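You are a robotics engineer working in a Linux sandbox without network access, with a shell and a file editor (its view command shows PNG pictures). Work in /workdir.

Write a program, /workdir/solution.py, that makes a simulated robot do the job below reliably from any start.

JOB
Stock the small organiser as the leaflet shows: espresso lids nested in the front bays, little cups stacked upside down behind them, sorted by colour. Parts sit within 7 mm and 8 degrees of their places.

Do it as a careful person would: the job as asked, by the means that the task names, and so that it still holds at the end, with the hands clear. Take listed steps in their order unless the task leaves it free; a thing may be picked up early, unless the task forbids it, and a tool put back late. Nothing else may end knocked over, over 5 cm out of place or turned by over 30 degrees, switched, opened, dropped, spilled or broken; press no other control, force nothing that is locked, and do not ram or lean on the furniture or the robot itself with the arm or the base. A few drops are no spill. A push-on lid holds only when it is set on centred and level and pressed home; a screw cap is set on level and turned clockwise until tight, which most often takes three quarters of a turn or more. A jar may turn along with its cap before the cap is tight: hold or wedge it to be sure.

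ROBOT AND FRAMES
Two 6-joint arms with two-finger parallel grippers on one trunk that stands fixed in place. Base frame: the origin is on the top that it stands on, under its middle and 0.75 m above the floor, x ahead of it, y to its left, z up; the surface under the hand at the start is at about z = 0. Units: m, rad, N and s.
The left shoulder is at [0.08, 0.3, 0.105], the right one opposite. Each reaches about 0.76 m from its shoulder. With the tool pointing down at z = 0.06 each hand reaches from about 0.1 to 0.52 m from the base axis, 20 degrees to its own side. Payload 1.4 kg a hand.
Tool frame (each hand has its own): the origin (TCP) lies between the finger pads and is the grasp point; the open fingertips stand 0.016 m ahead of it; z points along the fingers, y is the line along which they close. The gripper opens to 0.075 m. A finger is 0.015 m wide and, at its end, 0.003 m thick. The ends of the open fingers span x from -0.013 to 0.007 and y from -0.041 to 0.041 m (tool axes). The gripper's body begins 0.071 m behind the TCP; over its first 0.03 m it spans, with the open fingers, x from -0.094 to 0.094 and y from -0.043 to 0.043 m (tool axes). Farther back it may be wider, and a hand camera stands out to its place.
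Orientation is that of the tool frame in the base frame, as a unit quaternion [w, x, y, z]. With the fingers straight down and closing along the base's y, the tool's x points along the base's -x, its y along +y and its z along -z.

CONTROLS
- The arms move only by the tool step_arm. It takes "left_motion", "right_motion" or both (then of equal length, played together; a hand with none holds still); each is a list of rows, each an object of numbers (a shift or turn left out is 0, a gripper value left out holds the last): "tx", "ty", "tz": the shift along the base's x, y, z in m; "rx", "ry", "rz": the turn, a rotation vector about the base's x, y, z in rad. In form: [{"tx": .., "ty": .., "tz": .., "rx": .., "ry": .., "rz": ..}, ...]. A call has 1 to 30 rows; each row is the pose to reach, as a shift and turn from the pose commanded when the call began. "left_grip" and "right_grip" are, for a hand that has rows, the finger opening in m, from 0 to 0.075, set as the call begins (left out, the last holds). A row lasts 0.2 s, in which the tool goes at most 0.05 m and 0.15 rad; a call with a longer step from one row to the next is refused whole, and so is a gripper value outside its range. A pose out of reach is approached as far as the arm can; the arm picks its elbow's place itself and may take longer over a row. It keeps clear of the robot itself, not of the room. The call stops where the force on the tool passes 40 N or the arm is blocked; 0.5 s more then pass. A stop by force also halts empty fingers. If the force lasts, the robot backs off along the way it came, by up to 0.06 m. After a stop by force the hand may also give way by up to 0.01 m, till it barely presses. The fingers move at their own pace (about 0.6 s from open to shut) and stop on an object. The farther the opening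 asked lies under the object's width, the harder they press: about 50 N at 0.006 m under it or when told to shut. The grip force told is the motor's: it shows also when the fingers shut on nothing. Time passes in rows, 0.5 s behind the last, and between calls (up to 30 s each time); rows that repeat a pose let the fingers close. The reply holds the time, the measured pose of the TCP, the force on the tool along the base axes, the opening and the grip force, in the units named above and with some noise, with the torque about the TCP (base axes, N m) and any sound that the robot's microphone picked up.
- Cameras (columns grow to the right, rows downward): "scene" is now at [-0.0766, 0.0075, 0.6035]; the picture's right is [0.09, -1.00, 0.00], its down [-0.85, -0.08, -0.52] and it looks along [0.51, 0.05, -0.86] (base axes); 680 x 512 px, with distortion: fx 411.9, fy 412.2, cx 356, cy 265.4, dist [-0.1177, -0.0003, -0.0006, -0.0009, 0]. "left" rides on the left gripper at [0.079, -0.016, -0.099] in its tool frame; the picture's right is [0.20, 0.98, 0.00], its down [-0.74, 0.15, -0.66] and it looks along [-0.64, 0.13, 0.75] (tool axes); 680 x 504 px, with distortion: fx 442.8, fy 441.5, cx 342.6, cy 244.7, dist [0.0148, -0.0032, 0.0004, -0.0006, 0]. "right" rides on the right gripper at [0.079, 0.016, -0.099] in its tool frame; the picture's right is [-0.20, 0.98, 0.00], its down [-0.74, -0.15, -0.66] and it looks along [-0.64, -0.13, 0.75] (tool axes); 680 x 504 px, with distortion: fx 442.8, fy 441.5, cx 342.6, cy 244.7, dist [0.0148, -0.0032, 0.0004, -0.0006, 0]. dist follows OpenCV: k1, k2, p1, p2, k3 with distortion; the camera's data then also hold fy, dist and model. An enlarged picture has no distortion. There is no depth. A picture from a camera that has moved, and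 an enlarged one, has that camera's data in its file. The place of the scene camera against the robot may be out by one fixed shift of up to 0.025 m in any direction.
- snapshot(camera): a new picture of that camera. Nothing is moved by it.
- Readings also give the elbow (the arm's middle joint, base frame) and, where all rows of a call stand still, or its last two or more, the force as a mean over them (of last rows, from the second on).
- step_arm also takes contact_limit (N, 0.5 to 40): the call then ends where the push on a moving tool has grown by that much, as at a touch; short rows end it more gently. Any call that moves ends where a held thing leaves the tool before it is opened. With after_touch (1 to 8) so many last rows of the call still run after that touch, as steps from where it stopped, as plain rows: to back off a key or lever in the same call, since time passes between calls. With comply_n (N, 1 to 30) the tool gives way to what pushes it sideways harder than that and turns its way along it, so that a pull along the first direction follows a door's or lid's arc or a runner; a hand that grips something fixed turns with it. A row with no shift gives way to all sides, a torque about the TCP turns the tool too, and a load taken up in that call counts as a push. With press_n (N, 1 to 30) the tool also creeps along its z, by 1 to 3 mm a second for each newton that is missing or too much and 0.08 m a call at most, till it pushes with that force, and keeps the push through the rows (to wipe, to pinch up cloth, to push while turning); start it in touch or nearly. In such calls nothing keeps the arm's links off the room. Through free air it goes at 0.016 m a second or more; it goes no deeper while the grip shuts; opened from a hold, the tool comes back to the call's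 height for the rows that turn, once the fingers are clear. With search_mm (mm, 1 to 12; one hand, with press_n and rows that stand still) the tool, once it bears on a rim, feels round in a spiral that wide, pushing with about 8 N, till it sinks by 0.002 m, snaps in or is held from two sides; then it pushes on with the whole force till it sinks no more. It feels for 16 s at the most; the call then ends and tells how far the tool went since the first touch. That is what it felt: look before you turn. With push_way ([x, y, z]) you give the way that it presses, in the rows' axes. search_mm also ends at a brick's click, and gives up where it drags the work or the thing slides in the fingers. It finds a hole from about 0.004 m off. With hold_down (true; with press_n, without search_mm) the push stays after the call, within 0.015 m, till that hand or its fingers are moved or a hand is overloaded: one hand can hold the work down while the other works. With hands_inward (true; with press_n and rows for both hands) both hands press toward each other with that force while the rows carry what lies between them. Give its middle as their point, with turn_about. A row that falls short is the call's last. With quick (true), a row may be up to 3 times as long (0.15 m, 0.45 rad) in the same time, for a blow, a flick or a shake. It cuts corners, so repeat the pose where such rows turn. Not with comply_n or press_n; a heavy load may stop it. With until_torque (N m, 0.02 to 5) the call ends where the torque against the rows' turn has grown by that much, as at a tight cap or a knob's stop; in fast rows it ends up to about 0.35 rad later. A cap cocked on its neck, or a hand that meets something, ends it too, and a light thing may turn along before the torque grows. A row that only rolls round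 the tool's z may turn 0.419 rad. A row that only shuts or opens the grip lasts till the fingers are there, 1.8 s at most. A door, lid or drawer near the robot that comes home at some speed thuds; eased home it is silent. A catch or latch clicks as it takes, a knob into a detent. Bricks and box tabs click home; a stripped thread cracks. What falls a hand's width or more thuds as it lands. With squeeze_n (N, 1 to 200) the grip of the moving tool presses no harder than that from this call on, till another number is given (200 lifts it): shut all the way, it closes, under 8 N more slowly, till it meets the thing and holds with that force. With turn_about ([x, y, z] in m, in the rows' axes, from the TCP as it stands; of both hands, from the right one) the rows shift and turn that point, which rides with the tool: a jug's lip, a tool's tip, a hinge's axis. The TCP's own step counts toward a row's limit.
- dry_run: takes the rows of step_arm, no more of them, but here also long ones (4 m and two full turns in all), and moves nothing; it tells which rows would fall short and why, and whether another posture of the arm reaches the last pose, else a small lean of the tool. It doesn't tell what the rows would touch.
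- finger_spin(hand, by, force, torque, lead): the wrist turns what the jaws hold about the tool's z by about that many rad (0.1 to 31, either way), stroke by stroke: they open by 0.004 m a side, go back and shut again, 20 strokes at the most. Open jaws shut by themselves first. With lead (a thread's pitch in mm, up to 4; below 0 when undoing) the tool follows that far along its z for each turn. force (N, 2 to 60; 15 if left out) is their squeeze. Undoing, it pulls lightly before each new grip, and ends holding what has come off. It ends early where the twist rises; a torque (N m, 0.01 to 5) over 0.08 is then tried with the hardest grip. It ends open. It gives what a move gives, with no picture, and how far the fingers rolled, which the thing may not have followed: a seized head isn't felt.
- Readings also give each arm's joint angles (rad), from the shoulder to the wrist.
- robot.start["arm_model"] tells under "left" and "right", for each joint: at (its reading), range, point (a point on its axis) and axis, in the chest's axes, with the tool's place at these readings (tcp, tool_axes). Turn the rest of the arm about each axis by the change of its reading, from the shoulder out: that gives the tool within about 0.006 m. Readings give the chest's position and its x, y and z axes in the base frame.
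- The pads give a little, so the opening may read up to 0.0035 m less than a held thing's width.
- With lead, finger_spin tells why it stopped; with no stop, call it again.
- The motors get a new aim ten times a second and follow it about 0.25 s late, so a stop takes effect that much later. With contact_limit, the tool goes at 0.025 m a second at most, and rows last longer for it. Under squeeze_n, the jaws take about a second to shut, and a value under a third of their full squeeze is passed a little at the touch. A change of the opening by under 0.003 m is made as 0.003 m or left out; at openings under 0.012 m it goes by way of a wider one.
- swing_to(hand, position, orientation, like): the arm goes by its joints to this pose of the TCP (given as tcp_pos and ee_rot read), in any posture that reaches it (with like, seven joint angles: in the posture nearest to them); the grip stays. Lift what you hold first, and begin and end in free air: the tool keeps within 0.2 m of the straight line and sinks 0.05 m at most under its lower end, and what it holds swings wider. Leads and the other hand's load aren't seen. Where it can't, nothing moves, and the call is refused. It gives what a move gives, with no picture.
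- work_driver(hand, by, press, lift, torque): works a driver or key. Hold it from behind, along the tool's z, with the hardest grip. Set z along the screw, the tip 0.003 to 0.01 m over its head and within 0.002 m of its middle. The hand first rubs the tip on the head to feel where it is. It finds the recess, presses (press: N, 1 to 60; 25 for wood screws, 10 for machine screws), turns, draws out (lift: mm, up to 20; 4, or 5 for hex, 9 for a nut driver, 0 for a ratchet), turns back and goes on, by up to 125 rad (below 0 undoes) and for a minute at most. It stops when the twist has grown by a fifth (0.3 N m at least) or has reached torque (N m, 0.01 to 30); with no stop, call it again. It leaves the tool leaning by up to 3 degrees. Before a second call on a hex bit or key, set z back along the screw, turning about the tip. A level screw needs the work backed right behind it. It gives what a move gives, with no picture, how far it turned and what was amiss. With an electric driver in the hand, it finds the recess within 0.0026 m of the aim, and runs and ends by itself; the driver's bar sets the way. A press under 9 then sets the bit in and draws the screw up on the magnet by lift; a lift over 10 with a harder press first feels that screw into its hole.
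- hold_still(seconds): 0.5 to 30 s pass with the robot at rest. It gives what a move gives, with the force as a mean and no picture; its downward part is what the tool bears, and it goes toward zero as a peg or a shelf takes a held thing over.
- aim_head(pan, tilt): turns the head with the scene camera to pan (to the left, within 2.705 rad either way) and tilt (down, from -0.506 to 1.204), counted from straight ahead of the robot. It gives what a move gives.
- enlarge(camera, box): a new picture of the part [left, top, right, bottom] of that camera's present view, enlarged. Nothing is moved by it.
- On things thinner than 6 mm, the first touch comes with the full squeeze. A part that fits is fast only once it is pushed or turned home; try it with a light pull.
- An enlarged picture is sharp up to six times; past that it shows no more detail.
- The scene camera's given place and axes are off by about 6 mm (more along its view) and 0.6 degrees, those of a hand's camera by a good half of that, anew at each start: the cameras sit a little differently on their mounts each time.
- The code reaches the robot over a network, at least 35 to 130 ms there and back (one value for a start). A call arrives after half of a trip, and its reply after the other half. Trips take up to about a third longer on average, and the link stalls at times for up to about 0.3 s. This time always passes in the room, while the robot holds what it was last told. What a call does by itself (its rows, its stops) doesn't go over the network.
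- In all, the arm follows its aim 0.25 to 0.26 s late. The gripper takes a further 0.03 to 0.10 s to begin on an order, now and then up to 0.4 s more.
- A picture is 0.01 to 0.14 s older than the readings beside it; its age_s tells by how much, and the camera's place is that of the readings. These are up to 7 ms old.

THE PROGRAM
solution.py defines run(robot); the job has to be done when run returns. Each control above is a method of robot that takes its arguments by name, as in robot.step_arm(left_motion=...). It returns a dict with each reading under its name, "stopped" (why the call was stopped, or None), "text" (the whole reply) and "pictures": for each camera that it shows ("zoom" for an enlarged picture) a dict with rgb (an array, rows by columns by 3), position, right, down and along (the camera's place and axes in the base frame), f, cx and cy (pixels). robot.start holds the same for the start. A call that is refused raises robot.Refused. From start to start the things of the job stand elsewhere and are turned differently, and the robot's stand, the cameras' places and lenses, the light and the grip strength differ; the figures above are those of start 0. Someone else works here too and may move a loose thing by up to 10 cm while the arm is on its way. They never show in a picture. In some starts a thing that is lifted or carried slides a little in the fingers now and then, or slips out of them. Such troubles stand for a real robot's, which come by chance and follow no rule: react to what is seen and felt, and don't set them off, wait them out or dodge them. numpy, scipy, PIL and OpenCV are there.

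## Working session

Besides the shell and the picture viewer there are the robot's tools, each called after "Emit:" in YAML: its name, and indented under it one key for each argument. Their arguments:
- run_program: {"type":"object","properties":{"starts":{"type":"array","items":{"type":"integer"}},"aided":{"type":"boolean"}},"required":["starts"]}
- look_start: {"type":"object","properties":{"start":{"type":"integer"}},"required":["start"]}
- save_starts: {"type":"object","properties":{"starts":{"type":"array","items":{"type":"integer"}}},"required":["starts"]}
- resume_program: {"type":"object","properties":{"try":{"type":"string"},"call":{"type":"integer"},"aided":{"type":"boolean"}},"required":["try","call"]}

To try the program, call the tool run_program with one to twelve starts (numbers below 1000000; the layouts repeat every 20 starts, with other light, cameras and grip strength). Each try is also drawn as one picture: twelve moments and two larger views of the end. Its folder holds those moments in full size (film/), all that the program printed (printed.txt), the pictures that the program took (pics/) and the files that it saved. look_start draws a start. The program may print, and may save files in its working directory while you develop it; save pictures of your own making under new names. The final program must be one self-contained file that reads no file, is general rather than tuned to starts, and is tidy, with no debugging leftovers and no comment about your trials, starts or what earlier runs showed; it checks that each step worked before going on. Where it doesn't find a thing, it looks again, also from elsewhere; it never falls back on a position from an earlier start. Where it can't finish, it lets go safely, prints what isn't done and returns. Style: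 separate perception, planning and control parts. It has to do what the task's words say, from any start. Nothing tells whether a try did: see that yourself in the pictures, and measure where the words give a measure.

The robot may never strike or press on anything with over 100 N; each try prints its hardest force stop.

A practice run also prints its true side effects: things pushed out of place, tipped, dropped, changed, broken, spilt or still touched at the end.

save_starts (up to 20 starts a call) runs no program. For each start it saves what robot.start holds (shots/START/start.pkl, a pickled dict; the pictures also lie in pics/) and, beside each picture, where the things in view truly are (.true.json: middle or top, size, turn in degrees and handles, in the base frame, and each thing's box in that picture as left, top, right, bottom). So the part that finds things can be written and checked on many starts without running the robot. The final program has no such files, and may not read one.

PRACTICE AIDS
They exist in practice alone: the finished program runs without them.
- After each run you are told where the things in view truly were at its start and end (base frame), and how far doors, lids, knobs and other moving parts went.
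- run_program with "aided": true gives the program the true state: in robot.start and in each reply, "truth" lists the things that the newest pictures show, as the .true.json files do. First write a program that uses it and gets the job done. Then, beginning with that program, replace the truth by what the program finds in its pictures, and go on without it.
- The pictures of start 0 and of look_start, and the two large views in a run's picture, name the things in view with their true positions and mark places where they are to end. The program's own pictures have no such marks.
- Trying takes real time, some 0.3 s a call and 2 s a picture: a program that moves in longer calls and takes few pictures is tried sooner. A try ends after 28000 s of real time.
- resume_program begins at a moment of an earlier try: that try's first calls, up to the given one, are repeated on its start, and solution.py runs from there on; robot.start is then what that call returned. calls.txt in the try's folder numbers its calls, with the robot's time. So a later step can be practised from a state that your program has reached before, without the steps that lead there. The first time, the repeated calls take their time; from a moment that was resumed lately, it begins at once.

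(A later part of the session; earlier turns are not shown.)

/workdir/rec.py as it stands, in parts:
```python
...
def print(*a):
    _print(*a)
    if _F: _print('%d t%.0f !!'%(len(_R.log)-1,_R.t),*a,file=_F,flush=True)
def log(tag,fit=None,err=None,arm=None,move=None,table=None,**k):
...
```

Emit:
run_program:
  starts: [0,1,9,13]
  aided: true

```text
start 0: the program ran to its end; ended at 229 s after 104 calls; force stops 0; side effects: none; picture: runs/010_start0/film.png
truly, at the start (base frame, m): small organiser middle [0.332, 0.025, 0.033], turned -90.0 degrees; little paper cup middle [0.447, -0.138, 0.031], turned -115.0 degrees; little paper cup middle [0.437, 0.283, 0.031], turned -45.0 degrees; little paper cup middle [0.457, 0.183, 0.031], turned -66.0 degrees; little paper cup middle [0.462, -0.26, 0.031], turned 4.0 degrees; espresso lid middle [0.238, -0.161, 0.008], turned -60.0 degrees; espresso lid middle [0.332, -0.23, 0.008], turned 33.0 degrees; espresso lid middle [0.339, 0.283, 0.008], turned 116.0 degrees; espresso lid middle [0.247, 0.19, 0.008], turned -161.0 degrees; espresso lid middle [0.345, 0.189, 0.008], turned -130.0 degrees; espresso lid middle [0.226, 0.287, 0.008], turned -62.0 degrees; espresso lid middle [0.349, -0.138, 0.008], turned 36.0 degrees; cup lid middle [0.346, 0.387, 0.041], turned 120.0 degrees; cup lid middle [0.346, 0.387, 0.035], turned 30.0 degrees; paper cup middle [0.39, -0.42, 0.065], turned -70.0 degrees; paper cup middle [0.526, 0.388, 0.157], turned 157.0 degrees
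truly, at the end (base frame, m): small organiser middle [0.332, 0.025, 0.033], turned -90.0 degrees; little paper cup middle [0.458, -0.118, 0.031], turned -113.0 degrees; little paper cup middle [0.437, 0.283, 0.031], turned -45.0 degrees; little paper cup middle [0.457, 0.183, 0.031], turned -66.0 degrees; little paper cup middle [0.462, -0.26, 0.031], turned 4.0 degrees; espresso lid middle [0.238, -0.161, 0.008], turned -60.0 degrees; espresso lid middle [0.332, -0.23, 0.008], turned 33.0 degrees; espresso lid middle [0.339, 0.283, 0.008], turned 116.0 degrees; espresso lid middle [0.247, 0.19, 0.008], turned -161.0 degrees; espresso lid middle [0.345, 0.189, 0.008], turned -130.0 degrees; espresso lid middle [0.226, 0.287, 0.008], turned -62.0 degrees; espresso lid middle [0.349, -0.138, 0.008], turned 36.0 degrees; teaspoon middle [0.155, -0.5, 0.007], turned -82.0 degrees; sponge middle [0.035, -0.47, 0.016]; mug middle [0.235, -0.595, 0.048], turned -110.0 degrees; cup lid middle [0.265, -0.45, 0.009], turned -60.0 degrees
Trying again, because something is in the left hand's way.
Trying again, because the right arm stopped: stopped in row 1 (right hand): the held thing left the tool; the commanded pose is now the measured one.
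Trying again, because the right arm stopped: stopped in row 1 (right hand): the held thing left the tool; the commanded pose is now the measured one.
Trying again, because the right arm stopped: stopped in row 1 (right hand): the held thing left the tool; the commanded pose is now the measured one.
Trying again, because the right arm stopped: stopped in row 1 (right hand): the held thing left the tool; the commanded pose is now the measured one.
Trying again, because the right arm stopped: stopped in row 1 (right hand): the held thing left the tool; the commanded pose is now the measured one.
Trying again, because the white cup at (0.405, -0.155) is not there.
Not done: 2 of the white cups not in place.
Not done: 2 of the brown cups not in place.
Not done: 4 of the black lids not in place.
Not done: 3 of the white lids not in place.

start 1: the program ran to its end; ended at 212 s after 101 calls; force stops 0; side effects: none; picture: runs/010_start1/film.png
truly, at the start (base frame, m): small organiser middle [0.282, 0.025, 0.033], turned -90.0 degrees; little paper cup middle [0.397, -0.138, 0.031], turned -115.0 degrees; little paper cup middle [0.387, 0.283, 0.031], turned -45.0 degrees; little paper cup middle [0.392, 0.187, 0.031], turned -65.0 degrees; little paper cup middle [0.391, -0.23, 0.031], turned 4.0 degrees; espresso lid middle [0.177, -0.14, 0.008], turned -70.0 degrees; espresso lid middle [0.282, -0.23, 0.008], turned 33.0 degrees; espresso lid middle [0.289, 0.283, 0.008], turned 116.0 degrees; espresso lid middle [0.187, 0.189, 0.008], turned -164.0 degrees; espresso lid middle [0.295, 0.189, 0.008], turned -130.0 degrees; espresso lid middle [0.176, 0.293, 0.008], turned -56.0 degrees; espresso lid middle [0.299, -0.138, 0.008], turned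 36.0 degrees; paper cup middle [0.34, -0.42, 0.065], turned -70.0 degrees; paper cup middle [0.476, 0.387, 0.157], turned 157.0 degrees; paper cup middle [0.476, 0.387, 0.173], turned 112.0 degrees; cup lid middle [0.296, 0.387, 0.041], turned 120.0 degrees
truly, at the end (base frame, m): small organiser middle [0.282, 0.025, 0.033], turned -90.0 degrees; little paper cup middle [0.393, -0.13, 0.031], turned -116.0 degrees; little paper cup middle [0.387, 0.283, 0.031], turned -45.0 degrees; little paper cup middle [0.392, 0.187, 0.031], turned -65.0 degrees; little paper cup middle [0.391, -0.23, 0.031], turned 4.0 degrees; espresso lid middle [0.177, -0.14, 0.008], turned -70.0 degrees; espresso lid middle [0.282, -0.23, 0.008], turned 33.0 degrees; espresso lid middle [0.289, 0.283, 0.008], turned 116.0 degrees; espresso lid middle [0.187, 0.189, 0.008], turned -164.0 degrees; espresso lid middle [0.295, 0.189, 0.008], turned -130.0 degrees; espresso lid middle [0.176, 0.293, 0.008], turned -56.0 degrees; espresso lid middle [0.299, -0.138, 0.008], turned 36.0 degrees; teaspoon middle [0.105, -0.5, 0.007], turned -82.0 degrees; mug middle [0.185, -0.595, 0.048], turned -110.0 degrees; cup lid middle [0.215, -0.45, 0.009], turned -60.0 degrees; sponge middle [-0.015, -0.47, 0.016]
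Trying again, because the white cup at (0.395, -0.145) is turned otherwise than it seemed.
Trying again, because the white cup at (0.395, -0.145) is turned otherwise than it seemed.
Trying again, because the right arm stopped: stopped in row 1 (right hand): the held thing left the tool; the commanded pose is now the measured one.
Trying again, because the right arm stopped: stopped in row 1 (right hand): the held thing left the tool; the commanded pose is now the measured one.
Trying again, because the left arm stopped: stopped in row 1 (left hand): the held thing left the tool; the commanded pose is now the measured one.
Trying again, because the right arm stopped: stopped in row 1 (right hand): the held thing left the tool; the commanded pose is now the measured one.
Trying again, because the left arm stopped: stopped in row 1 (left hand): the held thing left the tool; the commanded pose is now the measured one.
Drawing back again, because the left arm stopped: stopped in row 1 (left hand): the held thing left the tool; the commanded pose is now the measured one.
Not done: 2 of the white cups not in place.
Not done: 2 of the brown cups not in place.
Not done: 4 of the black lids not in place.
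Not done: 3 of the white lids not in place.

start 9: the program ran to its end; ended at 877 s after 593 calls; force stops 0; side effects: none; picture: runs/010_start9/film.png
truly, at the start (base frame, m): small organiser middle [0.332, -0.075, 0.033], turned -90.0 degrees; little paper cup middle [0.45, -0.239, 0.031], turned -112.0 degrees; little paper cup middle [0.437, 0.183, 0.031], turned -45.0 degrees; little paper cup middle [0.455, 0.085, 0.031], turned -70.0 degrees; little paper cup middle [0.483, -0.346, 0.031], turned 3.0 degrees; espresso lid middle [0.227, -0.276, 0.008], turned -51.0 degrees; espresso lid middle [0.349, -0.323, 0.008], turned 9.0 degrees; espresso lid middle [0.339, 0.183, 0.008], turned 116.0 degrees; espresso lid middle [0.232, 0.085, 0.008], turned -155.0 degrees; espresso lid middle [0.345, 0.089, 0.008], turned -130.0 degrees; espresso lid middle [0.232, 0.185, 0.008], turned -44.0 degrees; espresso lid middle [0.349, -0.238, 0.008], turned 36.0 degrees; cup lid middle [0.346, 0.287, 0.041], turned 120.0 degrees; cup lid middle [0.346, 0.287, 0.035], turned 30.0 degrees; cup lid middle [0.346, 0.287, 0.029], turned -60.0 degrees; paper cup middle [0.526, 0.287, 0.157], turned 157.0 degrees
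truly, at the end (base frame, m): small organiser middle [0.332, -0.075, 0.033], turned -90.0 degrees; little paper cup middle [0.371, -0.024, 0.059], turned -90.0 degrees; little paper cup middle [0.371, -0.025, 0.078], turned 90.0 degrees; little paper cup middle [0.331, 0.267, 0.081], turned -178.0 degrees; little paper cup middle [0.369, -0.125, 0.059], turned 89.0 degrees; espresso lid middle [0.227, -0.276, 0.008], turned -51.0 degrees; espresso lid middle [0.349, -0.323, 0.008], turned 9.0 degrees; espresso lid middle [0.339, 0.183, 0.008], turned 116.0 degrees; espresso lid middle [0.232, 0.085, 0.008], turned -155.0 degrees; espresso lid middle [0.345, 0.089, 0.008], turned -130.0 degrees; espresso lid middle [0.232, 0.185, 0.008], turned -44.0 degrees; espresso lid middle [0.349, -0.238, 0.008], turned 36.0 degrees; sponge middle [0.035, -0.57, 0.016]; cup lid middle [0.265, -0.425, 0.009], turned 10.0 degrees; cup lid middle [0.265, -0.55, 0.009], turned -60.0 degrees; teaspoon middle [0.155, -0.6, 0.007], turned -82.0 degrees
pose is now the measured one.
Trying again, because the left arm stopped: stopped in row 1 (left hand): the held thing left the tool; the commanded pose is now the measured one.
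Trying again, because the right arm stopped: stopped in row 1 (right hand): the held thing left the tool; the commanded pose is now the measured one.
Trying again, because the left arm stopped: stopped in row 1 (left hand): the held thing left the tool; the commanded pose is now the measured one.
Trying again, because the right arm stopped: stopped in row 1 (right hand): the held thing left the tool; the commanded pose is now the measured one.
Trying again, because the right arm stopped: stopped in row 1 (right hand): the held thing left the tool; the commanded pose is now the measured one.
Trying again, because the left arm stopped: stopped in row 1 (left hand): the held thing left the tool; the commanded pose is now the measured one.
Trying again, because the right arm stopped: stopped in row 1 (right hand): the held thing left the tool; the commanded pose is now the measured one.
Trying again, because the right arm stopped: stopped in row 1 (right hand): the held thing left the tool; the commanded pose is now the measured one.
Trying again, because the right arm stopped: stopped in row 1 (right hand): the held thing left the tool; the commanded pose is now the measured one.
Trying again, because the left arm stopped: stopped in row 1 (left hand): the held thing left the tool; the commanded pose is now the measured one.
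Trying again, because the brown cup is not in the hand.
Trying again, because the right arm stopped: stopped in row 1 (right hand): the held thing left the tool; the commanded pose is now the measured one.
Trying again, because the right arm stopped: stopped in row 1 (right hand): the held thing left the tool; the commanded pose is now the measured one.
Trying again, because none of the brown cups can be found or reached.
Trying again, because none of the brown cups can be found or reached.
Trying again, because none of the brown cups can be found or reached.
Trying again, because none of the brown cups can be found or reached.
Trying again, because none of the brown cups can be found or reached.
Trying again, because none of the brown cups can be found or reached.
Trying again, because none of the brown cups can be found or reached.
Not done: 1 of the brown cups not in place.
Not done: 4 of the black lids not in place.
Not done: 3 of the white lids not in place.

start 13: the program ran to its end; ended at 227 s after 107 calls; force stops 0; side effects: none; picture: runs/010_start13/film.png
truly, at the start (base frame, m): small organiser middle [0.332, 0.025, 0.033], turned -90.0 degrees; little paper cup middle [0.447, -0.138, 0.031], turned -115.0 degrees; little paper cup middle [0.548, 0.281, 0.031], turned -40.0 degrees; little paper cup middle [0.442, 0.187, 0.031], turned -65.0 degrees; little paper cup middle [0.432, -0.269, 0.031], turned -4.0 degrees; espresso lid middle [0.225, -0.161, 0.008], turned -37.0 degrees; espresso lid middle [0.332, -0.23, 0.008], turned 33.0 degrees; espresso lid middle [0.339, 0.283, 0.008], turned 116.0 degrees; espresso lid middle [0.247, 0.19, 0.008], turned -161.0 degrees; espresso lid middle [0.345, 0.189, 0.008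], turned -130.0 degrees; espresso lid middle [0.225, 0.291, 0.008], turned -60.0 degrees; espresso lid middle [0.349, -0.138, 0.008], turned 36.0 degrees; cup lid middle [0.346, 0.387, 0.041], turned 120.0 degrees; cup lid middle [0.346, 0.387, 0.035], turned 30.0 degrees; paper cup middle [0.39, -0.42, 0.065], turned -70.0 degrees; paper cup middle [0.526, 0.388, 0.157], turned 157.0 degrees
truly, at the end (base frame, m): small organiser middle [0.332, 0.025, 0.033], turned -90.0 degrees; little paper cup middle [0.438, -0.142, 0.031], turned -114.0 degrees; little paper cup middle [0.548, 0.281, 0.031], turned -40.0 degrees; little paper cup middle [0.442, 0.187, 0.031], turned -65.0 degrees; little paper cup middle [0.432, -0.269, 0.031], turned -4.0 degrees; espresso lid middle [0.225, -0.161, 0.008], turned -37.0 degrees; espresso lid middle [0.332, -0.23, 0.008], turned 33.0 degrees; espresso lid middle [0.339, 0.283, 0.008], turned 116.0 degrees; espresso lid middle [0.247, 0.19, 0.008], turned -161.0 degrees; espresso lid middle [0.345, 0.189, 0.008], turned -130.0 degrees; espresso lid middle [0.225, 0.291, 0.008], turned -60.0 degrees; espresso lid middle [0.349, -0.138, 0.008], turned 36.0 degrees; teaspoon middle [0.155, -0.5, 0.007], turned -82.0 degrees; sponge middle [0.035, -0.47, 0.016]; mug middle [0.235, -0.595, 0.048], turned -110.0 degrees; cup lid middle [0.265, -0.45, 0.009], turned -60.0 degrees
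Trying again, because the right arm stopped: stopped in row 1 (right hand): the held thing left the tool; the commanded pose is now the measured one.
Trying again, because the right arm stopped: stopped in row 1 (right hand): the held thing left the tool; the commanded pose is now the measured one.
Trying again, because the right arm stopped: stopped in row 1 (right hand): the held thing left the tool; the commanded pose is now the measured one.
Trying again, because something is in the right hand's way.
Trying again, because the right arm stopped: stopped in row 1 (right hand): the held thing left the tool; the commanded pose is now the measured one.
Trying again, because something is in the left hand's way.
Trying again, because the right arm stopped: stopped in row 1 (right hand): the held thing left the tool; the commanded pose is now the measured one.
Not done: 2 of the white cups not in place.
Not done: 2 of the brown cups not in place.
Not done: 4 of the black lids not in place.
Not done: 3 of the white lids not in place.
```

```bash
cd /workdir; head -70 runs/010_start0/dev.txt | cut -c1-170; head -50 runs/010_start1/dev.txt | cut -c1-170
```

```text
0 t0 mount s0.84 v1.00 [-1.8 -1.2  4.1 -0.  -0.   0.1]
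1 t4 mount s0.82 v1.00 [-3.1 -1.5  4.2  0.3 -0.  -0.2]
9 t9 survey org [328.7  36.3] 0.3 loose 11 all True
11 t22 locate s0.82 v0.79 [  6.1 -17.    6.3  -2.5   0.3   2.1]
13 t26 locate s0.73 v0.83 [-1.3  0.8 -2.7  0.3  0.3  0.4]
15 t31 survey org [328.7  36.3] 0.3 loose 11 all True
16 t31 survey org [328.7  36.3] 0.3 loose 11 all True
18 t38 locate s0.77 v0.82 [ 7.5  6.7 12.6  0.6 -3.2  4. ]
20 t41 locate s0.74 v0.84 [ 0.2 -0.9 -1.   0.1  0.2 -0. ]
22 t47 survey org [328.7  36.3] 0.3 loose 11 all True
23 t47 survey org [328.7  36.3] 0.3 loose 11 all True
23 t47 MOVE white cup at (0.446, -0.126) left lean 31 yaw -50 -> -25 BAY cost 4.0
26 t58 locate s0.60 v1.00 [-0.9 -7.1 -0.3 -0.3 -0.   0. ]
26 t58 mark mark None
31 t62 locate s0.73 v0.83 [ 1.9 -3.2  3.3  0.  -0.   0. ]
31 t62 mark mark 0
32 t63 down [ 1.5 -0.5  1.  -1.  -1.1 -0.1] gap 75.0/0.1 Fz 0.1
32 t63 !! Trying again, because something is in the left hand's way.
36 t72 survey org [328.7  36.3] 0.3 loose 11 all True
36 t72 MOVE white cup at (0.446, -0.126) right lean 31 yaw -25 -> 125 [130. -40.] cost 6.0
38 t86 locate s0.76 v1.00 [ 0.2 -5.7 -2.9 -0.9 -0.8 -0. ]
38 t86 mark mark 1
41 t89 locate s0.73 v0.78 [-2.7 -2.3 -1.7  0.2  0.8  0. ]
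41 t89 mark mark -2
42 t90 down [ -0.8  -1.7 -10.1  -0.4  -0.1  -0.3] gap 75.0/0.1 Fz 2.2
43 t92 down [-0.5  0.3  0.8  0.1 -0.2  0.2] gap 75.0/0.1 Fz 1.2
44 t93 !! Trying again, because the right arm stopped: stopped in row 1 (right hand): the held thing left the tool; the commanded pose is now the measured one.
47 t99 survey org [328.7  36.3] 0.3 loose 11 all True
47 t99 MOVE white cup at (0.446, -0.126) right lean 31 yaw 24 -> 50 BAY cost 6.0
49 t112 locate s0.78 v1.00 [ 1.5  1.8 -3.7 -0.6 -0.4  0. ]
49 t112 mark mark 0
51 t114 locate s0.79 v0.79 [-0.1  1.4 -1.3 -0.3 -0.2  0. ]
51 t114 mark mark 1
52 t115 down [-1.7 -1.  -9.9 -0.3  0.6  0.2] gap 74.8/0.0 Fz 1.0
53 t117 down [-0.  -0.1  2.3  0.2 -0.1  0.1] gap 74.8/0.0 Fz 0.2
54 t118 !! Trying again, because the right arm stopped: stopped in row 1 (right hand): the held thing left the tool; the commanded pose is now the measured one.
57 t124 survey org [328.7  36.3] 0.3 loose 11 all True
57 t124 MOVE white cup at (0.446, -0.126) right lean 31 yaw 0 -> 150 [130. -40.] cost 8.0
59 t137 locate s0.73 v1.00 [ 2.9 -3.4 -3.7 -0.2  1.  -0. ]
59 t137 mark mark 0
61 t139 locate s0.75 v0.80 [ 1.6 -3.6 -2.4 -0.5  0.3  0. ]
61 t139 mark mark 0
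62 t141 down [ -2.1  -1.9 -10.1  -0.2   0.7   0. ] gap 74.7/0.1 Fz 1.1
63 t142 down [-0.2  0.4  0.  -0.2 -0.1 -0.2] gap 74.7/0.1 Fz 0.5
64 t143 !! Trying again, because the right arm stopped: stopped in row 1 (right hand): the held thing left the tool; the commanded pose is now the measured one.
68 t149 survey org [328.7  36.3] 0.3 loose 11 all True
68 t149 MOVE white cup at (0.439, -0.130) right lean 31 yaw -42 -> 95 [130.  60.] cost 8.1
70 t166 locate s0.60 v1.00 [ 3.5 -8.2 -2.4 -0.  -0.3 -0.1]
70 t166 mark mark 2
74 t169 locate s0.70 v0.79 [ 0.2 -4.4 -0.9 -0.  -0.4 -0. ]
74 t169 mark mark 0
75 t171 down [ -0.5   1.5 -10.   -0.1  -0.3   0.3] gap 74.5/0.0 Fz 0.6
76 t172 down [ 0.3  0.6  2.8 -0.3  0.1  0.1] gap 74.5/0.1 Fz -0.1
77 t173 !! Trying again, because the right arm stopped: stopped in row 1 (right hand): the held thing left the tool; the commanded pose is now the measured one.
80 t179 survey org [328.7  36.3] 0.3 loose 11 all True
80 t179 MOVE white cup at (0.439, -0.130) right lean 24 yaw 20 -> 105 [ 130. -120.] cost 14.9
82 t192 locate s0.80 v1.00 [-1.7  2.4 -5.1 -0.7  0.9  0. ]
82 t192 mark mark -1
84 t193 locate s0.82 v0.84 [-3.9  0.8 -1.7 -0.5  0.4 -0.1]
84 t193 mark mark 0
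85 t195 down [-1.9 -1.5 -9.3  0.1  0.3  0. ] gap 75.0/0.1 Fz 0.7
86 t196 down [ 0.3  0.6  1.1  0.  -0.1  0.1] gap 75.0/0.1 Fz -0.7
87 t197 !! Trying again, because the right arm stopped: stopped in row 1 (right hand): the held thing left the tool; the commanded pose is now the measured one.
99 t209 survey org [328.7  36.3] 0.3 loose 11 all True
99 t209 MOVE white cup at (0.405, -0.155) left lean 31 yaw -60 -> -35 BAY cost 2.9
102 t222 locate s0.20 v1.00 [ 0.9 13.9  4.1 -0.5  0.7  0.2]
102 t222 !! Trying again, because the white cup at (0.405, -0.155) is not there.
104 t229 !! Not done: 2 of the white cups not in place.
104 t229 !! Not done: 2 of the brown cups not in place.
104 t229 !! Not done: 4 of the black lids not in place.
0 t0 mount s0.74 v1.00 [-0.3 -0.4  1.8  0.1  0.  -0.1]
1 t4 mount s0.86 v1.00 [ 0.9  1.8 -4.  -0.1  0.   0. ]
9 t9 survey org [277.6  17.2] 0.5 loose 11 all True
11 t22 locate s0.73 v0.80 [  8.1 -14.   13.8  -3.3  -2.4   0.2]
13 t26 locate s0.66 v0.85 [ 0.2  2.4 -2.1  0.5  0.5  0.4]
15 t32 survey org [277.6  17.2] 0.5 loose 11 all True
16 t32 survey org [277.6  17.2] 0.5 loose 11 all True
18 t38 locate s0.79 v0.78 [ 14.2 -23.5 -12.2  -3.7   3.   -1.3]
20 t41 locate s0.71 v0.85 [-4.8  0.1 -4.2 -0.7  1.3 -0.2]
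22 t46 survey org [277.6  17.2] 0.5 loose 11 all True
23 t46 survey org [277.6  17.2] 0.5 loose 11 all True
23 t46 MOVE white cup at (0.395, -0.145) left lean 31 yaw -54 -> -30 BAY cost 4.5
26 t57 locate s0.57 v1.00 [-2.5 -2.4 -2.9  0.6  0.6 -0. ]
26 t57 mark mark 45
26 t57 !! Trying again, because the white cup at (0.395, -0.145) is turned otherwise than it seemed.
29 t64 survey org [277.6  17.2] 0.5 loose 11 all True
29 t64 MOVE white cup at (0.395, -0.145) left lean 31 yaw -9 -> -30 BAY cost 4.9
32 t75 locate s0.75 v1.00 [ 3.3 -1.3  1.3 -0.4 -2.   0.3]
32 t75 mark mark -44
32 t75 !! Trying again, because the white cup at (0.395, -0.145) is turned otherwise than it seemed.
35 t82 survey org [277.6  17.2] 0.5 loose 11 all True
35 t82 MOVE white cup at (0.395, -0.145) right lean 31 yaw -3 -> 20 BAY cost 8.0
37 t93 locate s0.79 v1.00 [ 2.2  1.9 -1.3 -0.2 -1.  -0.1]
37 t93 mark mark -1
40 t96 locate s0.83 v0.78 [-0.3  1.   1.1 -0.3 -0.   0. ]
40 t96 mark mark -1
41 t97 down [-1.3 -1.  -9.4 -0.3  0.  -0.4] gap 75.0/0.0 Fz -0.6
42 t98 down [-0.2 -0.7 -0.2 -0.1  0.2  0.1] gap 75.0/0.0 Fz 0.3
43 t99 !! Trying again, because the right arm stopped: stopped in row 1 (right hand): the held thing left the tool; the commanded pose is now the measured one.
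46 t105 survey org [277.6  17.2] 0.5 loose 11 all True
46 t105 MOVE white cup at (0.395, -0.145) right lean 31 yaw -35 -> -10 BAY cost 6.7
48 t116 locate s0.71 v1.00 [-1.1 -4.  -1.6  0.2  0.6 -0. ]
48 t116 mark mark -2
51 t118 locate s0.74 v0.78 [-3.3  1.6  2.5  0.7  0.6  0. ]
51 t118 mark mark 2
52 t119 down [-0.2  2.5 -5.3 -0.  -0.2  0.4] gap 75.0/0.0 Fz 0.3
53 t120 down [ 0.3 -0.7 -2.  -0.2  0.1 -0. ] gap 75.0/0.1 Fz 0.8
54 t122 !! Trying again, because the right arm stopped: stopped in row 1 (right hand): the held thing left the tool; the commanded pose is now the measured one.
57 t127 survey org [277.6  17.2] 0.5 loose 11 all True
57 t127 MOVE white cup at (0.395, -0.145) left lean 31 yaw -35 -> -10 BAY cost 8.1
60 t140 locate s0.73 v1.00 [ 0.9 -4.8 -3.3  0.2  0.5 -0.1]
60 t140 mark mark -2
65 t144 locate s0.76 v0.78 [-3.2  0.1  1.5 -0.   0.6  0. ]
65 t144 mark mark 1
66 t145 down [-0.3 -0.8 -4.5 -0.2 -0.5  0.2] gap 75.0/0.0 Fz 0.8
67 t146 down [ 0.3  0.4 -1.5  0.1  0.1  0. ] gap 75.0/0.0 Fz 1.2
68 t148 !! Trying again, because the left arm stopped: stopped in row 1 (left hand): the held thing left the tool; the commanded pose is now the measured one.
72 t156 survey org [277.6  17.2] 0.5 loose 11 all True
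72 t156 MOVE white cup at (0.395, -0.145) right lean 31 yaw -6 -> 20 BAY cost 10.6
74 t167 locate s0.81 v1.00 [ 0.  -0.4 -1.2 -0.6 -0.8  0. ]
```

```bash
cd /workdir; python3 - <<'E'
import pickle
for d in ('010_start0','010_start1','010_start9','007_start11'):
    rec=pickle.load(open(f'runs/{d}/log.pkl','rb'))
    for k,(n,a,r) in enumerate(rec):
        if n=='step_arm':
            h='left' if 'left_motion' in a else 'right'
            g=a.get(h+'_grip')
            if g is not None and g<0.07: print(d,k,g,'gap',r[h+'_finger_gap'],r[h+'_grip_force'],(r['stopped'] or '')[:60],'next',[ (x[2].get(h+'_finger_gap'),x[2].get(h+'_grip_force')) for x in rec[k+1:k+4] if x[0]=='step_arm'])
E
grep -n "not in the hand" -B32 -A6 runs/010_start9/dev.txt | cut -c1-170
```

```text
010_start0 44 0.0465 gap 0.0447 4.0 stopped in row 1 (right hand): the held thing left the tool; next [(0.0469, 0.0), (0.0748, 0.1)]
010_start0 54 0.0465 gap 0.0457 3.2 stopped in row 1 (right hand): the held thing left the tool; next [(0.0457, 2.5), (0.0747, 0.2)]
010_start0 64 0.0465 gap 0.0464 0.0 stopped in row 1 (right hand): the held thing left the tool; next [(0.0465, 0.4), (0.0745, 0.0)]
010_start0 77 0.0465 gap 0.0453 1.8 stopped in row 1 (right hand): the held thing left the tool; next [(0.0451, 1.4), (0.075, 0.0)]
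010_start0 87 0.0465 gap 0.0454 2.9 stopped in row 1 (right hand): the held thing left the tool; next [(0.0454, 3.0), (0.075, 0.1)]
010_start1 43 0.0465 gap 0.0455 3.2 stopped in row 1 (right hand): the held thing left the tool; next [(0.0455, 3.0), (0.075, 0.0)]
010_start1 54 0.0465 gap 0.0458 1.9 stopped in row 1 (right hand): the held thing left the tool; next [(0.0458, 1.7), (0.0747, 0.1)]
010_start1 68 0.0465 gap 0.0455 2.5 stopped in row 1 (left hand): the held thing left the tool;  next [(0.0455, 2.3), (0.0745, 0.1), (0.0745, 0.0)]
010_start1 82 0.0465 gap 0.0453 3.2 stopped in row 1 (right hand): the held thing left the tool; next [(0.0453, 3.6), (0.075, 0.1)]
010_start1 97 0.0465 gap 0.0462 1.1 stopped in row 1 (left hand): the held thing left the tool;  next [(0.0462, 1.1), (0.0462, 0.7), (0.075, 0.0)]
010_start9 30 0.0465 gap 0.0455 3.0 stopped in row 1 (right hand): the held thing left the tool; next [(0.0455, 3.2), (0.0745, 0.0)]
010_start9 43 0.0465 gap 0.047 2.0  next [(0.0467, 1.0), (0.0467, 1.4)]
010_start9 68 0.0465 gap 0.044 4.0 stopped in row 1 (left hand): the held thing left the tool;  next [(0.0465, 0.9), (0.075, 0.1), (0.075, 0.1)]
010_start9 83 0.0465 gap 0.0455 2.0 stopped in row 1 (left hand): the held thing left the tool;  next [(0.0455, 2.8), (0.0745, 0.1)]
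010_start9 96 0.0465 gap 0.0467 1.6  next [(0.0467, 2.2), (0.0467, 1.6)]
010_start9 117 0.0465 gap 0.044 4.7 stopped in row 1 (right hand): the held thing left the tool; next [(0.047, 0.0), (0.075, 0.0)]
010_start9 132 0.0465 gap 0.045 3.6 stopped in row 1 (left hand): the held thing left the tool;  next [(0.045, 2.9), (0.075, 0.1), (0.075, 0.1)]
010_start9 147 0.0465 gap 0.0455 2.9 stopped in row 1 (right hand): the held thing left the tool; next [(0.0455, 2.8), (0.075, 0.0), (0.075, 0.1)]
010_start9 161 0.0465 gap 0.046 4.8  next [(0.0455, 2.6), (0.0455, 3.1)]
010_start9 207 0.0465 gap 0.047 1.2 stopped in row 1 (right hand): the held thing left the tool; next [(0.047, 0.0), (0.075, 0.0), (0.075, 0.0)]
010_start9 220 0.0465 gap 0.0455 2.5 stopped in row 1 (right hand): the held thing left the tool; next [(0.0455, 2.5), (0.075, 0.1), (0.075, 0.1)]
010_start9 234 0.0465 gap 0.0465 0.1 stopped in row 1 (left hand): the held thing left the tool;  next [(0.0465, 1.2), (0.0745, 0.1), (0.0745, 0.0)]
010_start9 249 0.0465 gap 0.0457 1.9 stopped in row 1 (right hand): the held thing left the tool; next [(0.0457, 1.4), (0.0747, 0.0), (0.0747, 0.1)]
010_start9 261 0.0465 gap 0.0467 1.7  next [(0.0467, 1.5), (0.0467, 0.9)]
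010_start9 288 0.0465 gap 0.0452 3.6 stopped in row 1 (right hand): the held thing left the tool; next [(0.0452, 4.0), (0.075, 0.0)]
010_start9 301 0.0465 gap 0.046 1.6 stopped in row 1 (right hand): the held thing left the tool; next [(0.046, 2.9), (0.075, 0.1)]
010_start9 315 0.0465 gap 0.046 4.3  next [(0.0457, 2.5), (0.0457, 2.8)]
010_start9 379 0.0465 gap 0.0455 3.2 stopped in row 1 (right hand): the held thing left the tool; next [(0.0455, 3.1), (0.075, 0.0)]
010_start9 411 0.0465 gap 0.046 5.5  next [(0.0457, 3.3), (0.0457, 2.9)]
007_start11 22 0.047 gap 0.0475 1.9  next [(0.0473, 1.7), (0.0473, 1.7)]
007_start11 60 0.047 gap 0.0473 1.7  next [(0.0473, 1.6), (0.0473, 1.6)]
007_start11 101 0.062 gap 0.0641 16.8  next [(0.0641, 16.4), (0.0641, 16.7)]
007_start11 125 0.0695 gap 0.0698 0.0  next [(0.0701, 0.0)]
007_start11 144 0.062 gap 0.0643 16.6  next [(0.0643, 16.4), (0.0643, 16.9)]
007_start11 166 0.0695 gap 0.0694 0.0  next [(0.0694, 0.1)]
007_start11 185 0.062 gap 0.0619 0.1  next [(0.0619, 0.0), (0.0619, 0.0)]
007_start11 207 0.0695 gap 0.0698 0.0  next [(0.0701, 0.1)]
200-288 t506 !! Trying again, because the right arm stopped: stopped in row 1 (right hand): the held thing left the tool; the commanded pose is now the measured one.
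201-291 t512 survey org [325.5 -86.7] -0.0 loose 9 all True 
202-      TRUE cup [0.7 1.5] z 28 yaw 0 tilt 0 
203-      TRUE cup [0.7 0.5] z 47 yaw 180 tilt 0
204-291 t512 MOVE brown cup at (0.477, -0.358) right lean 24 yaw -71 -> 15 BAY cost 3.0
205-293 t520 locate s0.84 v1.00 [-2.6 -1.4  1.1  0.2  0.4  0. ]
206-293 t520 mark mark -1
207-298 t523 locate s0.86 v0.92 [-2.3 -2.3  1.6  0.1  0.2  0. ]
208-298 t523 mark mark 0
209-299 t525 down [ -0.4  -0.4 -10.6  -0.1   0.6  -0.1] gap 75.0/0.0 Fz 1.2
210-300 t526 down [ 0.2 -0.5  0.  -0.2  0.1  0. ] gap 75.0/0.2 Fz -0.2
211-301 t527 !! Trying again, because the right arm stopped: stopped in row 1 (right hand): the held thing left the tool; the commanded pose is now the measured one.
212-304 t533 survey org [325.5 -86.7] -0.0 loose 9 all True 
213-      TRUE cup [0.7 1.5] z 28 yaw 0 tilt 0 
214-      TRUE cup [0.7 0.5] z 47 yaw 180 tilt 0
215-304 t533 MOVE brown cup at (0.449, 0.073) left lean 31 yaw -31 -> -50 BAY cost 3.8
216-306 t550 locate s0.77 v1.00 [ 1.1  0.6 -1.5  0.7  0.9  0. ]
217-306 t550 mark mark 1
218-311 t554 locate s0.80 v0.78 [-0.4  0.  -0.8  0.6  0.9  0. ]
219-311 t554 mark mark 1
220-312 t555 down [ 0.3 -0.4 -9.6  0.2  0.1  0. ] gap 75.0/0.1 Fz -0.1
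221-313 t556 down [ 0.5  0.5 -2.2  0.2 -0.  -0.3] gap 75.0/0.1 Fz -0.9
222-314 t557 down+ [-0.1  0.4 -1.4  0.1  0.   0.2] gap 75.0/0.1 Fz 0.8
223-315 t558 grip [-0.6 -0.4  0.9  0.  -0.3 -0.1] gap 46.0/4.3 Fz 0.8
224-316 t558 !! Trying again, because the left arm stopped: stopped in row 1 (left hand): the held thing left the tool; the commanded pose is now the measured one.
225-318 t560 held s0.74 v0.80 [ 0.6  0.   1.5  0.   0.7 -1. ] gap 45.7/2.8 Fz -0.3 mark 0
226-341 t582 survey org [325.5 -86.7] -0.0 loose 8 all False 
227-      TRUE cup [0.7 1.5] z 28 yaw 0 tilt 0 
228-      TRUE cup [0.7 0.5] z 47 yaw 180 tilt 0 
229-      TRUE TIPPED {'name': 'little paper cup', 'centre': [0.331, 0.267, 0.081], 'size': [0.062, 0.062, 0.062], 'yaw': -178.0, 'tilt': 180, 'foot_top_z': [0.049, 0.112
230-341 t582 MOVE brown cup at (0.449, 0.073) left lean 31 yaw -29 -> -50 BAY cost 2.5
231-344 t595 held? s0.18 v0.74 gap 45.2/0.0 Fz 1.3
232:344 t595 !! Trying again, because the brown cup is not in the hand.
233-368 t620 survey org [325.5 -86.7] -0.0 loose 8 all False 
234-      TRUE cup [0.7 1.5] z 28 yaw 0 tilt 0 
235-      TRUE cup [0.7 0.5] z 47 yaw 180 tilt 0 
236-      TRUE TIPPED {'name': 'little paper cup', 'centre': [0.331, 0.267, 0.081], 'size': [0.062, 0.062, 0.062], 'yaw': -178.0, 'tilt': 180, 'foot_top_z': [0.049, 0.112
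237-368 t620 MOVE brown cup at (0.477, -0.358) right lean 17 yaw -7 -> 125 [130. 140.] cost 3.9
238-370 t635 locate s0.87 v1.00 [-2.  -1.2 -1.  -0.2  0.8 -0. ]
```

```bash
cd /workdir; python3 - <<'E'
import pickle
rec=pickle.load(open(f'runs/010_start9/log.pkl','rb'))
for k in list(range(313,321))+list(range(160,185)):
    n,a,r=rec[k]
    if n=='step_arm':
        h='left' if 'left_motion' in a else 'right'
        print(k,len(a[h+'_motion']),a.get(h+'_grip'),r['time_s'],r[h+'_tcp_pos'],r[h+'_finger_gap'],r[h+'_grip_force'],r[h+'_force'],(r['stopped'] or '')[:60],[l for l in r['text'].split('\n') if 'sound' in l or 'heard' in l])
    else: print(k,n)
print(rec[315][2]['text'])
E
sed -n '/^161 /,/^190 /p' runs/010_start9/dev.txt | cut -c1-150;  grep -n "grip\|open" runs/005*/printed.txt runs/006*/printed.txt | cut -c1-190 | head -30; grep -n "squeeze_n" runs/00[3-6]*/calls.txt | head
```

```text
313 3 None 556.2 [0.4568, 0.094, 0.0463] 0.075 0.1 [-1.8, 2.5, -0.9]  []
314 1 None 557.0 [0.4574, 0.0941, 0.0455] 0.075 0.1 [0.2, -0.8, 0.8]  []
315 1 0.0465 557.9 [0.4578, 0.0948, 0.0433] 0.046 4.3 [1.2, -1.1, 0.8]  []
316 3 None 558.4 [0.4579, 0.0954, 0.0433] 0.0457 2.5 [-1.0, -0.5, -2.3] stopped in row 1 (left hand): the held thing left the tool;  []
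317 3 None 559.5 [0.4578, 0.096, 0.065] 0.0457 2.8 [2.2, -0.2, -0.3]  []
318 snapshot
319 20 None 565.0 [0.1372, 0.4615, 0.1525] 0.0452 0.0 [-0.4, -1.6, -1.3]  []
320 snapshot
160 1 None 300.2 [0.1618, -0.1136, 0.0552] 0.075 0.2 [0.3, 2.6, -0.3]  []
161 1 0.0465 301.1 [0.163, -0.1134, 0.0554] 0.046 4.8 [0.6, -1.3, -0.9]  []
162 3 None 301.6 [0.1631, -0.1134, 0.0557] 0.0455 2.6 [-0.3, 0.3, -1.3] stopped in row 1 (left hand): the held thing left the tool;  []
163 3 None 302.8 [0.1634, -0.1129, 0.0804] 0.0455 3.1 [0.0, 1.7, -0.9]  []
164 snapshot
165 20 None 308.3 [0.248, 0.3527, 0.1533] 0.0455 3.6 [-0.3, -1.0, -1.6]  []
166 7 None 310.3 [0.1411, 0.4669, 0.1539] 0.0455 3.2 [0.7, -0.2, -2.0]  []
167 snapshot
168 enlarge
169 enlarge
170 enlarge
171 enlarge
172 aim_head
173 snapshot
174 enlarge
175 enlarge
176 enlarge
177 enlarge
178 aim_head
179 snapshot
180 enlarge
181 aim_head
182 snapshot
183 enlarge
184 enlarge
time_s: 557.9
left_tcp_pos: [0.4578, 0.0948, 0.0433]
left_ee_rot: [0.218, 0.298, 0.927, -0.061]
left_force: [1.2, -1.1, 0.8]
left_mean force: [-0.72, 0.19, 0.29]
left_ft_torque: [-0.02, 0.01, 0.0]
left_finger_gap: 0.046
left_grip_force: 4.3
left_joint angles: [0.471, 0.459, 0.0, 1.606, 0.623, 1.52, -0.14]
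left_elbow: [0.182, 0.2381, 0.342]
right_tcp_pos: [0.1396, -0.4546, 0.152]
right_ee_rot: [0.051, 0.575, 0.816, -0.032]
right_force: [-0.4, 0.1, 0.4]
right_mean force: [0.2, 0.13, 0.06]
right_ft_torque: [-0.01, -0.01, -0.01]
right_finger_gap: 0.075
right_grip_force: 0.1
right_joint angles: [-1.117, -0.311, 0.0, 1.963, 1.368, 1.578, 0.11]
right_elbow: [0.0328, -0.2452, 0.356]
left joints allow a turn about the tool's z of: [1.92, -2.269]
chest position: [-0.0, -0.0001, 0.1051]
chest axes: [[1.0, 0.0, 0.0], [0.0, 1.0, 0.0], [0.0, 0.0, 1.0]]
head pan, tilt: [0.002, 0.949]
161 t301 grip [-0.9 -0.9  1.8 -0.6 -0.3 -0.1] gap 46.0/4.8 Fz -0.9
162 t302 !! Trying again, because the left arm stopped: stopped in row 1 (left hand): the held thing left the tool; the commanded pose is now the meas
164 t303 held s0.72 v0.80 [ 3.5  1.3  0.5  1.  -0.4  1.4] gap 45.5/3.1 Fz -0.9 mark 3
185 t326 survey org [325.5 -86.7] -0.0 loose 9 all False 
      TRUE cup [-1.3 -0.5] z 28 yaw -2 tilt 0 
      TRUE TIPPED {'name': 'little paper cup', 'centre': [0.13, 0.485, 0.134], 'size': [0.062, 0.062, 0.062], 'yaw': -68.0, 'tilt': 14, 'foot_top_z': 
185 t326 MOVE white cup at (0.144, -0.149) left lean 24 yaw -15 -> -90 [130.   0.] cost 3.2
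188 t343 held s0.73 v0.80 [-0.9  0.2  0.7 -0.7  0.9 -0.3] gap 45.5/3.7 Fz 1.3 mark 3
189 t344 down [ 1.7  1.4 -7.8  0.4 -0.   0.4] gap 45.5/2.9 Fz 1.3
190 t346 down [ 1.1 -0.3  1.  -0.6 -0.1  0.1] gap 45.5/3.2 Fz 0.5
runs/006_start11/printed.txt:10:22 grip pos [ 443.  -136.2   52.5] err [-0.9  1.  -0.1  0.1  0.1 -0.3] F [-0.6, -0.1, 0.0] gap 45.6 7.1 None t 28.0
runs/006_start11/printed.txt:32:43 open pos [363.3 -25.7  62.4] err [ 2.3 -0.8  4.5  0.1 -0.9 -0.2] F [0.9, 1.2, 1.9] gap 54.5 0.0 None t 46.0
runs/006_start11/printed.txt:33:   TRUTH open small organiser [0.332, 0.025, 0.033] -90.0 0 [0.0, 0.066]
runs/006_start11/printed.txt:34:   TRUTH open little paper cup [0.368, -0.025, 0.059] -104.0 0 [0.028, 0.09]
runs/006_start11/printed.txt:44:59 grip pos [ 446.8 -237.    50.7] err [-0.2 -0.3 -2.3 -0.   0.1  0. ] F [-1.3, -0.9, 0.0] gap 46.8 4.2 None t 60.2
runs/006_start11/printed.txt:66:82 open pos [363.4 -23.5  67.1] err [ 1.8 -0.8  2.8  0.6 -1.   0. ] F [-0.6, -0.3, 0.9] gap 51.6 0.1 None t 81.2
runs/006_start11/printed.txt:67:   TRUTH open small organiser [0.332, 0.025, 0.033] -90.0 0 [0.0, 0.066]
runs/006_start11/printed.txt:68:   TRUTH open little paper cup [0.364, -0.024, 0.059] 31.0 0 [0.028, 0.09]
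runs/006_start11/printed.txt:81:103 grip pos [ 236.4 -186.1   16.2] err [-1.7 -0.2  0.2 -0.1  0.3  0.6] F [0.0, 0.9, 9.0] gap 64.1 12.1 None t 98.7
```

```bash
cd /workdir; grep -n "squeeze" runs/006*/solution.py | tail -5; grep -n "cycle(" runs/006*/solution.py; sed -n 9,34p runs/006*/printed.txt | sed 's/pos \[.*F \[/F [/' | cut -c1-130;  sed -n 44,68p runs/006*/printed.txt | sed 's/pos \[.*F \[/F [/' | cut -c1-130; ls runs/010_start9/pics | grep png | sed -n 1,400p | tr '\n' ' ' | cut -c1-1800
```

```text
886:        R.grip(0.0,squeeze_n=sq); rep('grip',G); R.view()
865:    def cycle(shape,pos,lean,dest,yp,yq,sq):
913:    cycle(CUP,(0.447,-0.138),22,(38.2*MM,-49.5*MM,3*MM),10,20,8)
914:    cycle(CUP,(0.45,-0.237),22,(38.2*MM,-49.5*MM,11*MM),10,20,8)
915:    cycle(LID,(0.239,-0.187),15,(-38.2*MM,-49.5*MM,3*MM),-41,0,10)
916:    cycle(LID,(0.332,-0.23),15,(-38.2*MM,-49.5*MM,8*MM),20,0,10)
917:    cycle(LID,(0.349,-0.138),15,(-38.2*MM,-49.5*MM,13*MM),40,0,10)
20 down F [0.4, 0.0, 1.2] gap 74.9 0.1 None t 25.2
22 grip F [-0.6, -0.1, 0.0] gap 45.6 7.1 None t 28.0
24 rise F [-0.6, -0.2, -0.4] gap 42.2 6.8 None t 29.0
25 rise F [-2.9, -1.1, -1.6] gap 42.2 5.6 None t 29.9
26 up F [-3.9, -0.8, -2.0] gap 42.2 6.3 None t 31.2
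  inhand 0.55 0.73 [ 5.4 -4.4  0.  -1.6 -0.9 -0. ]
28 above F [3.5, 1.8, 2.0] gap 42.2 6.6 None t 33.3
  inhand 0.49 0.71 [-1.9  7.8 -0.5  1.6  0.5  0. ]
  org 0.7852595488042899 0.3297413793103448 [-0.4 -0.2  1.3 -0.1 -0.3  0.1]
31 over F [0.0, 1.3, 0.2] gap 42.2 6.5 None t 35.8
  inhand 0.5 0.73 [ 2.5 -7.4  0.1 -1.7  0.   0. ]
  org 0.7317972013357957 0.3168103448275862 [ 0.9 -0.5 -0.3 -0.1 -0.  -0.1]
33 in F [0.2, 0.6, 0.5] gap 42.2 6.7 None t 37.9
34 in F [1.0, 0.5, 5.1] gap 42.2 6.5 None t 39.3
35 in F [-2.9, -1.7, 4.1] gap 42.2 7.6 None t 40.2
36 in F [0.0, -0.5, 4.3] gap 42.2 7.0 None t 41.0
37 in F [0.0, -0.8, 6.7] gap 42.5 7.5 None t 41.9
38 in F [-2.3, -2.0, 4.6] gap 42.2 7.5 None t 42.7
39 in F [-1.1, -1.9, 8.4] gap 42.5 7.3 None t 43.6
40 in F [-2.4, -2.2, 6.2] gap 42.5 7.2 None t 44.4
  inhand 0.51 0.68 [10.5  8.2  1.4  1.9  1.2  0.1]
   TRUTH held small organiser [0.332, 0.025, 0.033] -90.0 0 [0.0, 0.066]
   TRUTH held little paper cup [0.368, -0.025, 0.059] -104.0 0 [0.028, 0.09]
43 open F [0.9, 1.2, 1.9] gap 54.5 0.0 None t 46.0
   TRUTH open small organiser [0.332, 0.025, 0.033] -90.0 0 [0.0, 0.066]
   TRUTH open little paper cup [0.368, -0.025, 0.059] -104.0 0 [0.028, 0.09]
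59 grip F [-1.3, -0.9, 0.0] gap 46.8 4.2 None t 60.2
61 rise F [-2.0, -0.2, -0.9] gap 39.6 16.5 None t 61.9
62 rise F [0.4, 0.2, -0.6] gap 39.6 6.6 None t 62.8
63 up F [-2.3, -0.3, -1.9] gap 39.6 7.2 None t 64.0
  inhand 0.5 0.72 [ 5.6 -3.2 -0.2  0.8 -0.4 -0. ]
65 above F [-2.7, -1.9, -1.5] gap 39.6 7.2 None t 66.7
  inhand 0.43 0.73 [-0.8 -2.7  1.  -2.1 -0.1 -0. ]
  org 0.7339105887080878 0.32112068965517243 [-0.7 -0.3  0.7 -0.  -0.   0.1]
70 over F [-1.5, -1.9, -3.2] gap 39.6 6.7 None t 70.9
  inhand 0.47 0.73 [-0.2 -0.1  0.1 -0.1  0.1  0. ]
  org 0.7569655184180561 0.33620689655172414 [ 0.5 -0.3  0.2  0.1  0.1 -0.1]
72 in F [1.7, 1.0, 1.6] gap 39.4 6.7 None t 73.0
73 in F [1.4, 0.1, 5.3] gap 39.4 7.0 None t 74.5
74 in F [0.6, 0.7, 5.6] gap 39.6 6.6 None t 75.3
75 in F [0.6, 0.3, 7.1] gap 39.6 7.0 None t 76.2
76 in F [0.5, 0.6, 7.2] gap 39.6 7.4 None t 77.0
77 in F [-3.2, -1.8, 4.8] gap 39.6 7.0 None t 77.9
78 in F [0.8, 0.0, 6.6] gap 39.6 7.3 None t 78.8
79 in F [-0.2, -1.1, 7.0] gap 39.6 8.2 None t 79.6
  inhand 0.35 0.68 [ 2.9  8.7 -3.5 -0.7  2.3  0.1]
   TRUTH held small organiser [0.332, 0.025, 0.033] -90.0 0 [0.0, 0.066]
   TRUTH held little paper cup [0.371, -0.017, 0.068] 30.0 20 [0.025, 0.11]
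82 open F [-0.6, -0.3, 0.9] gap 51.6 0.1 None t 81.2
   TRUTH open small organiser [0.332, 0.025, 0.033] -90.0 0 [0.0, 0.066]
   TRUTH open little paper cup [0.364, -0.024, 0.059] 31.0 0 [0.028, 0.09]
000_left.png 000_right.png 000_scene.png 005_scene.png 006_zoom.png 007_zoom.png 009_zoom.png 010_zoom.png 011_zoom.png 014_left.png 016_left.png 019_scene.png 020_scene.png 022_right.png 025_right.png 028_scene.png 029_scene.png 032_right.png 034_right.png 042_scene.png 045_right.png 050_right.png 056_right.png 059_right.png 062_right.png 070_right.png 073_scene.png 076_left.png 080_left.png 089_scene.png 092_left.png 097_left.png 105_scene.png 106_zoom.png 109_left.png 112_left.png 118_left.png 122_left.png 130_scene.png 131_zoom.png 133_right.png 137_right.png 143_scene.png 147_left.png 152_left.png 161_scene.png 162_zoom.png 166_right.png 170_right.png 178_scene.png 179_zoom.png 182_left.png 186_left.png 192_left.png 195_scene.png 196_zoom.png 197_zoom.png 198_zoom.png 199_zoom.png 201_scene.png 202_zoom.png 203_zoom.png 204_zoom.png 205_zoom.png 207_scene.png 208_zoom.png 210_scene.png 211_zoom.png 212_zoom.png 213_zoom.png 217_left.png 225_scene.png 226_zoom.png 228_right.png 233_right.png 241_scene.png 243_right.png 247_right.png 255_scene.png 257_left.png 262_left.png 270_scene.png 273_right.png 278_right.png 286_scene.png 288_left.png 291_left.png 296_left.png 298_left.png 302_left.png 311_left.png 314_scene.png 316_right.png 319_right.png 325_scene.png 327_right.png 332_right.png 338_scene.png 340_left.png 345_left.png 352_left.png 355_scene.png 356_zoom.png 357_zoom.png 358_zoom.png 359_zoom.png 360_zoom.png 362_scene.png 363_zoom.png 364_zoom.png 365_zoom.png 366_zoom.png 368_scene.png 369_zoom.png 370_zoom.png 372_scene.png 373_zoom.png 374_zoom.png 375_zoom.png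 376_zoom.png 379_left.png 383_scene.png 384_zoom.png 385_zoom.png 386_zoom.png 387_zoom.png 389_scene.png 390_zoom.png 391_zoom.png 392_zoom.png 393_zoom.png 395_scene.png 396_zoom.png 397_zoom.png 
```

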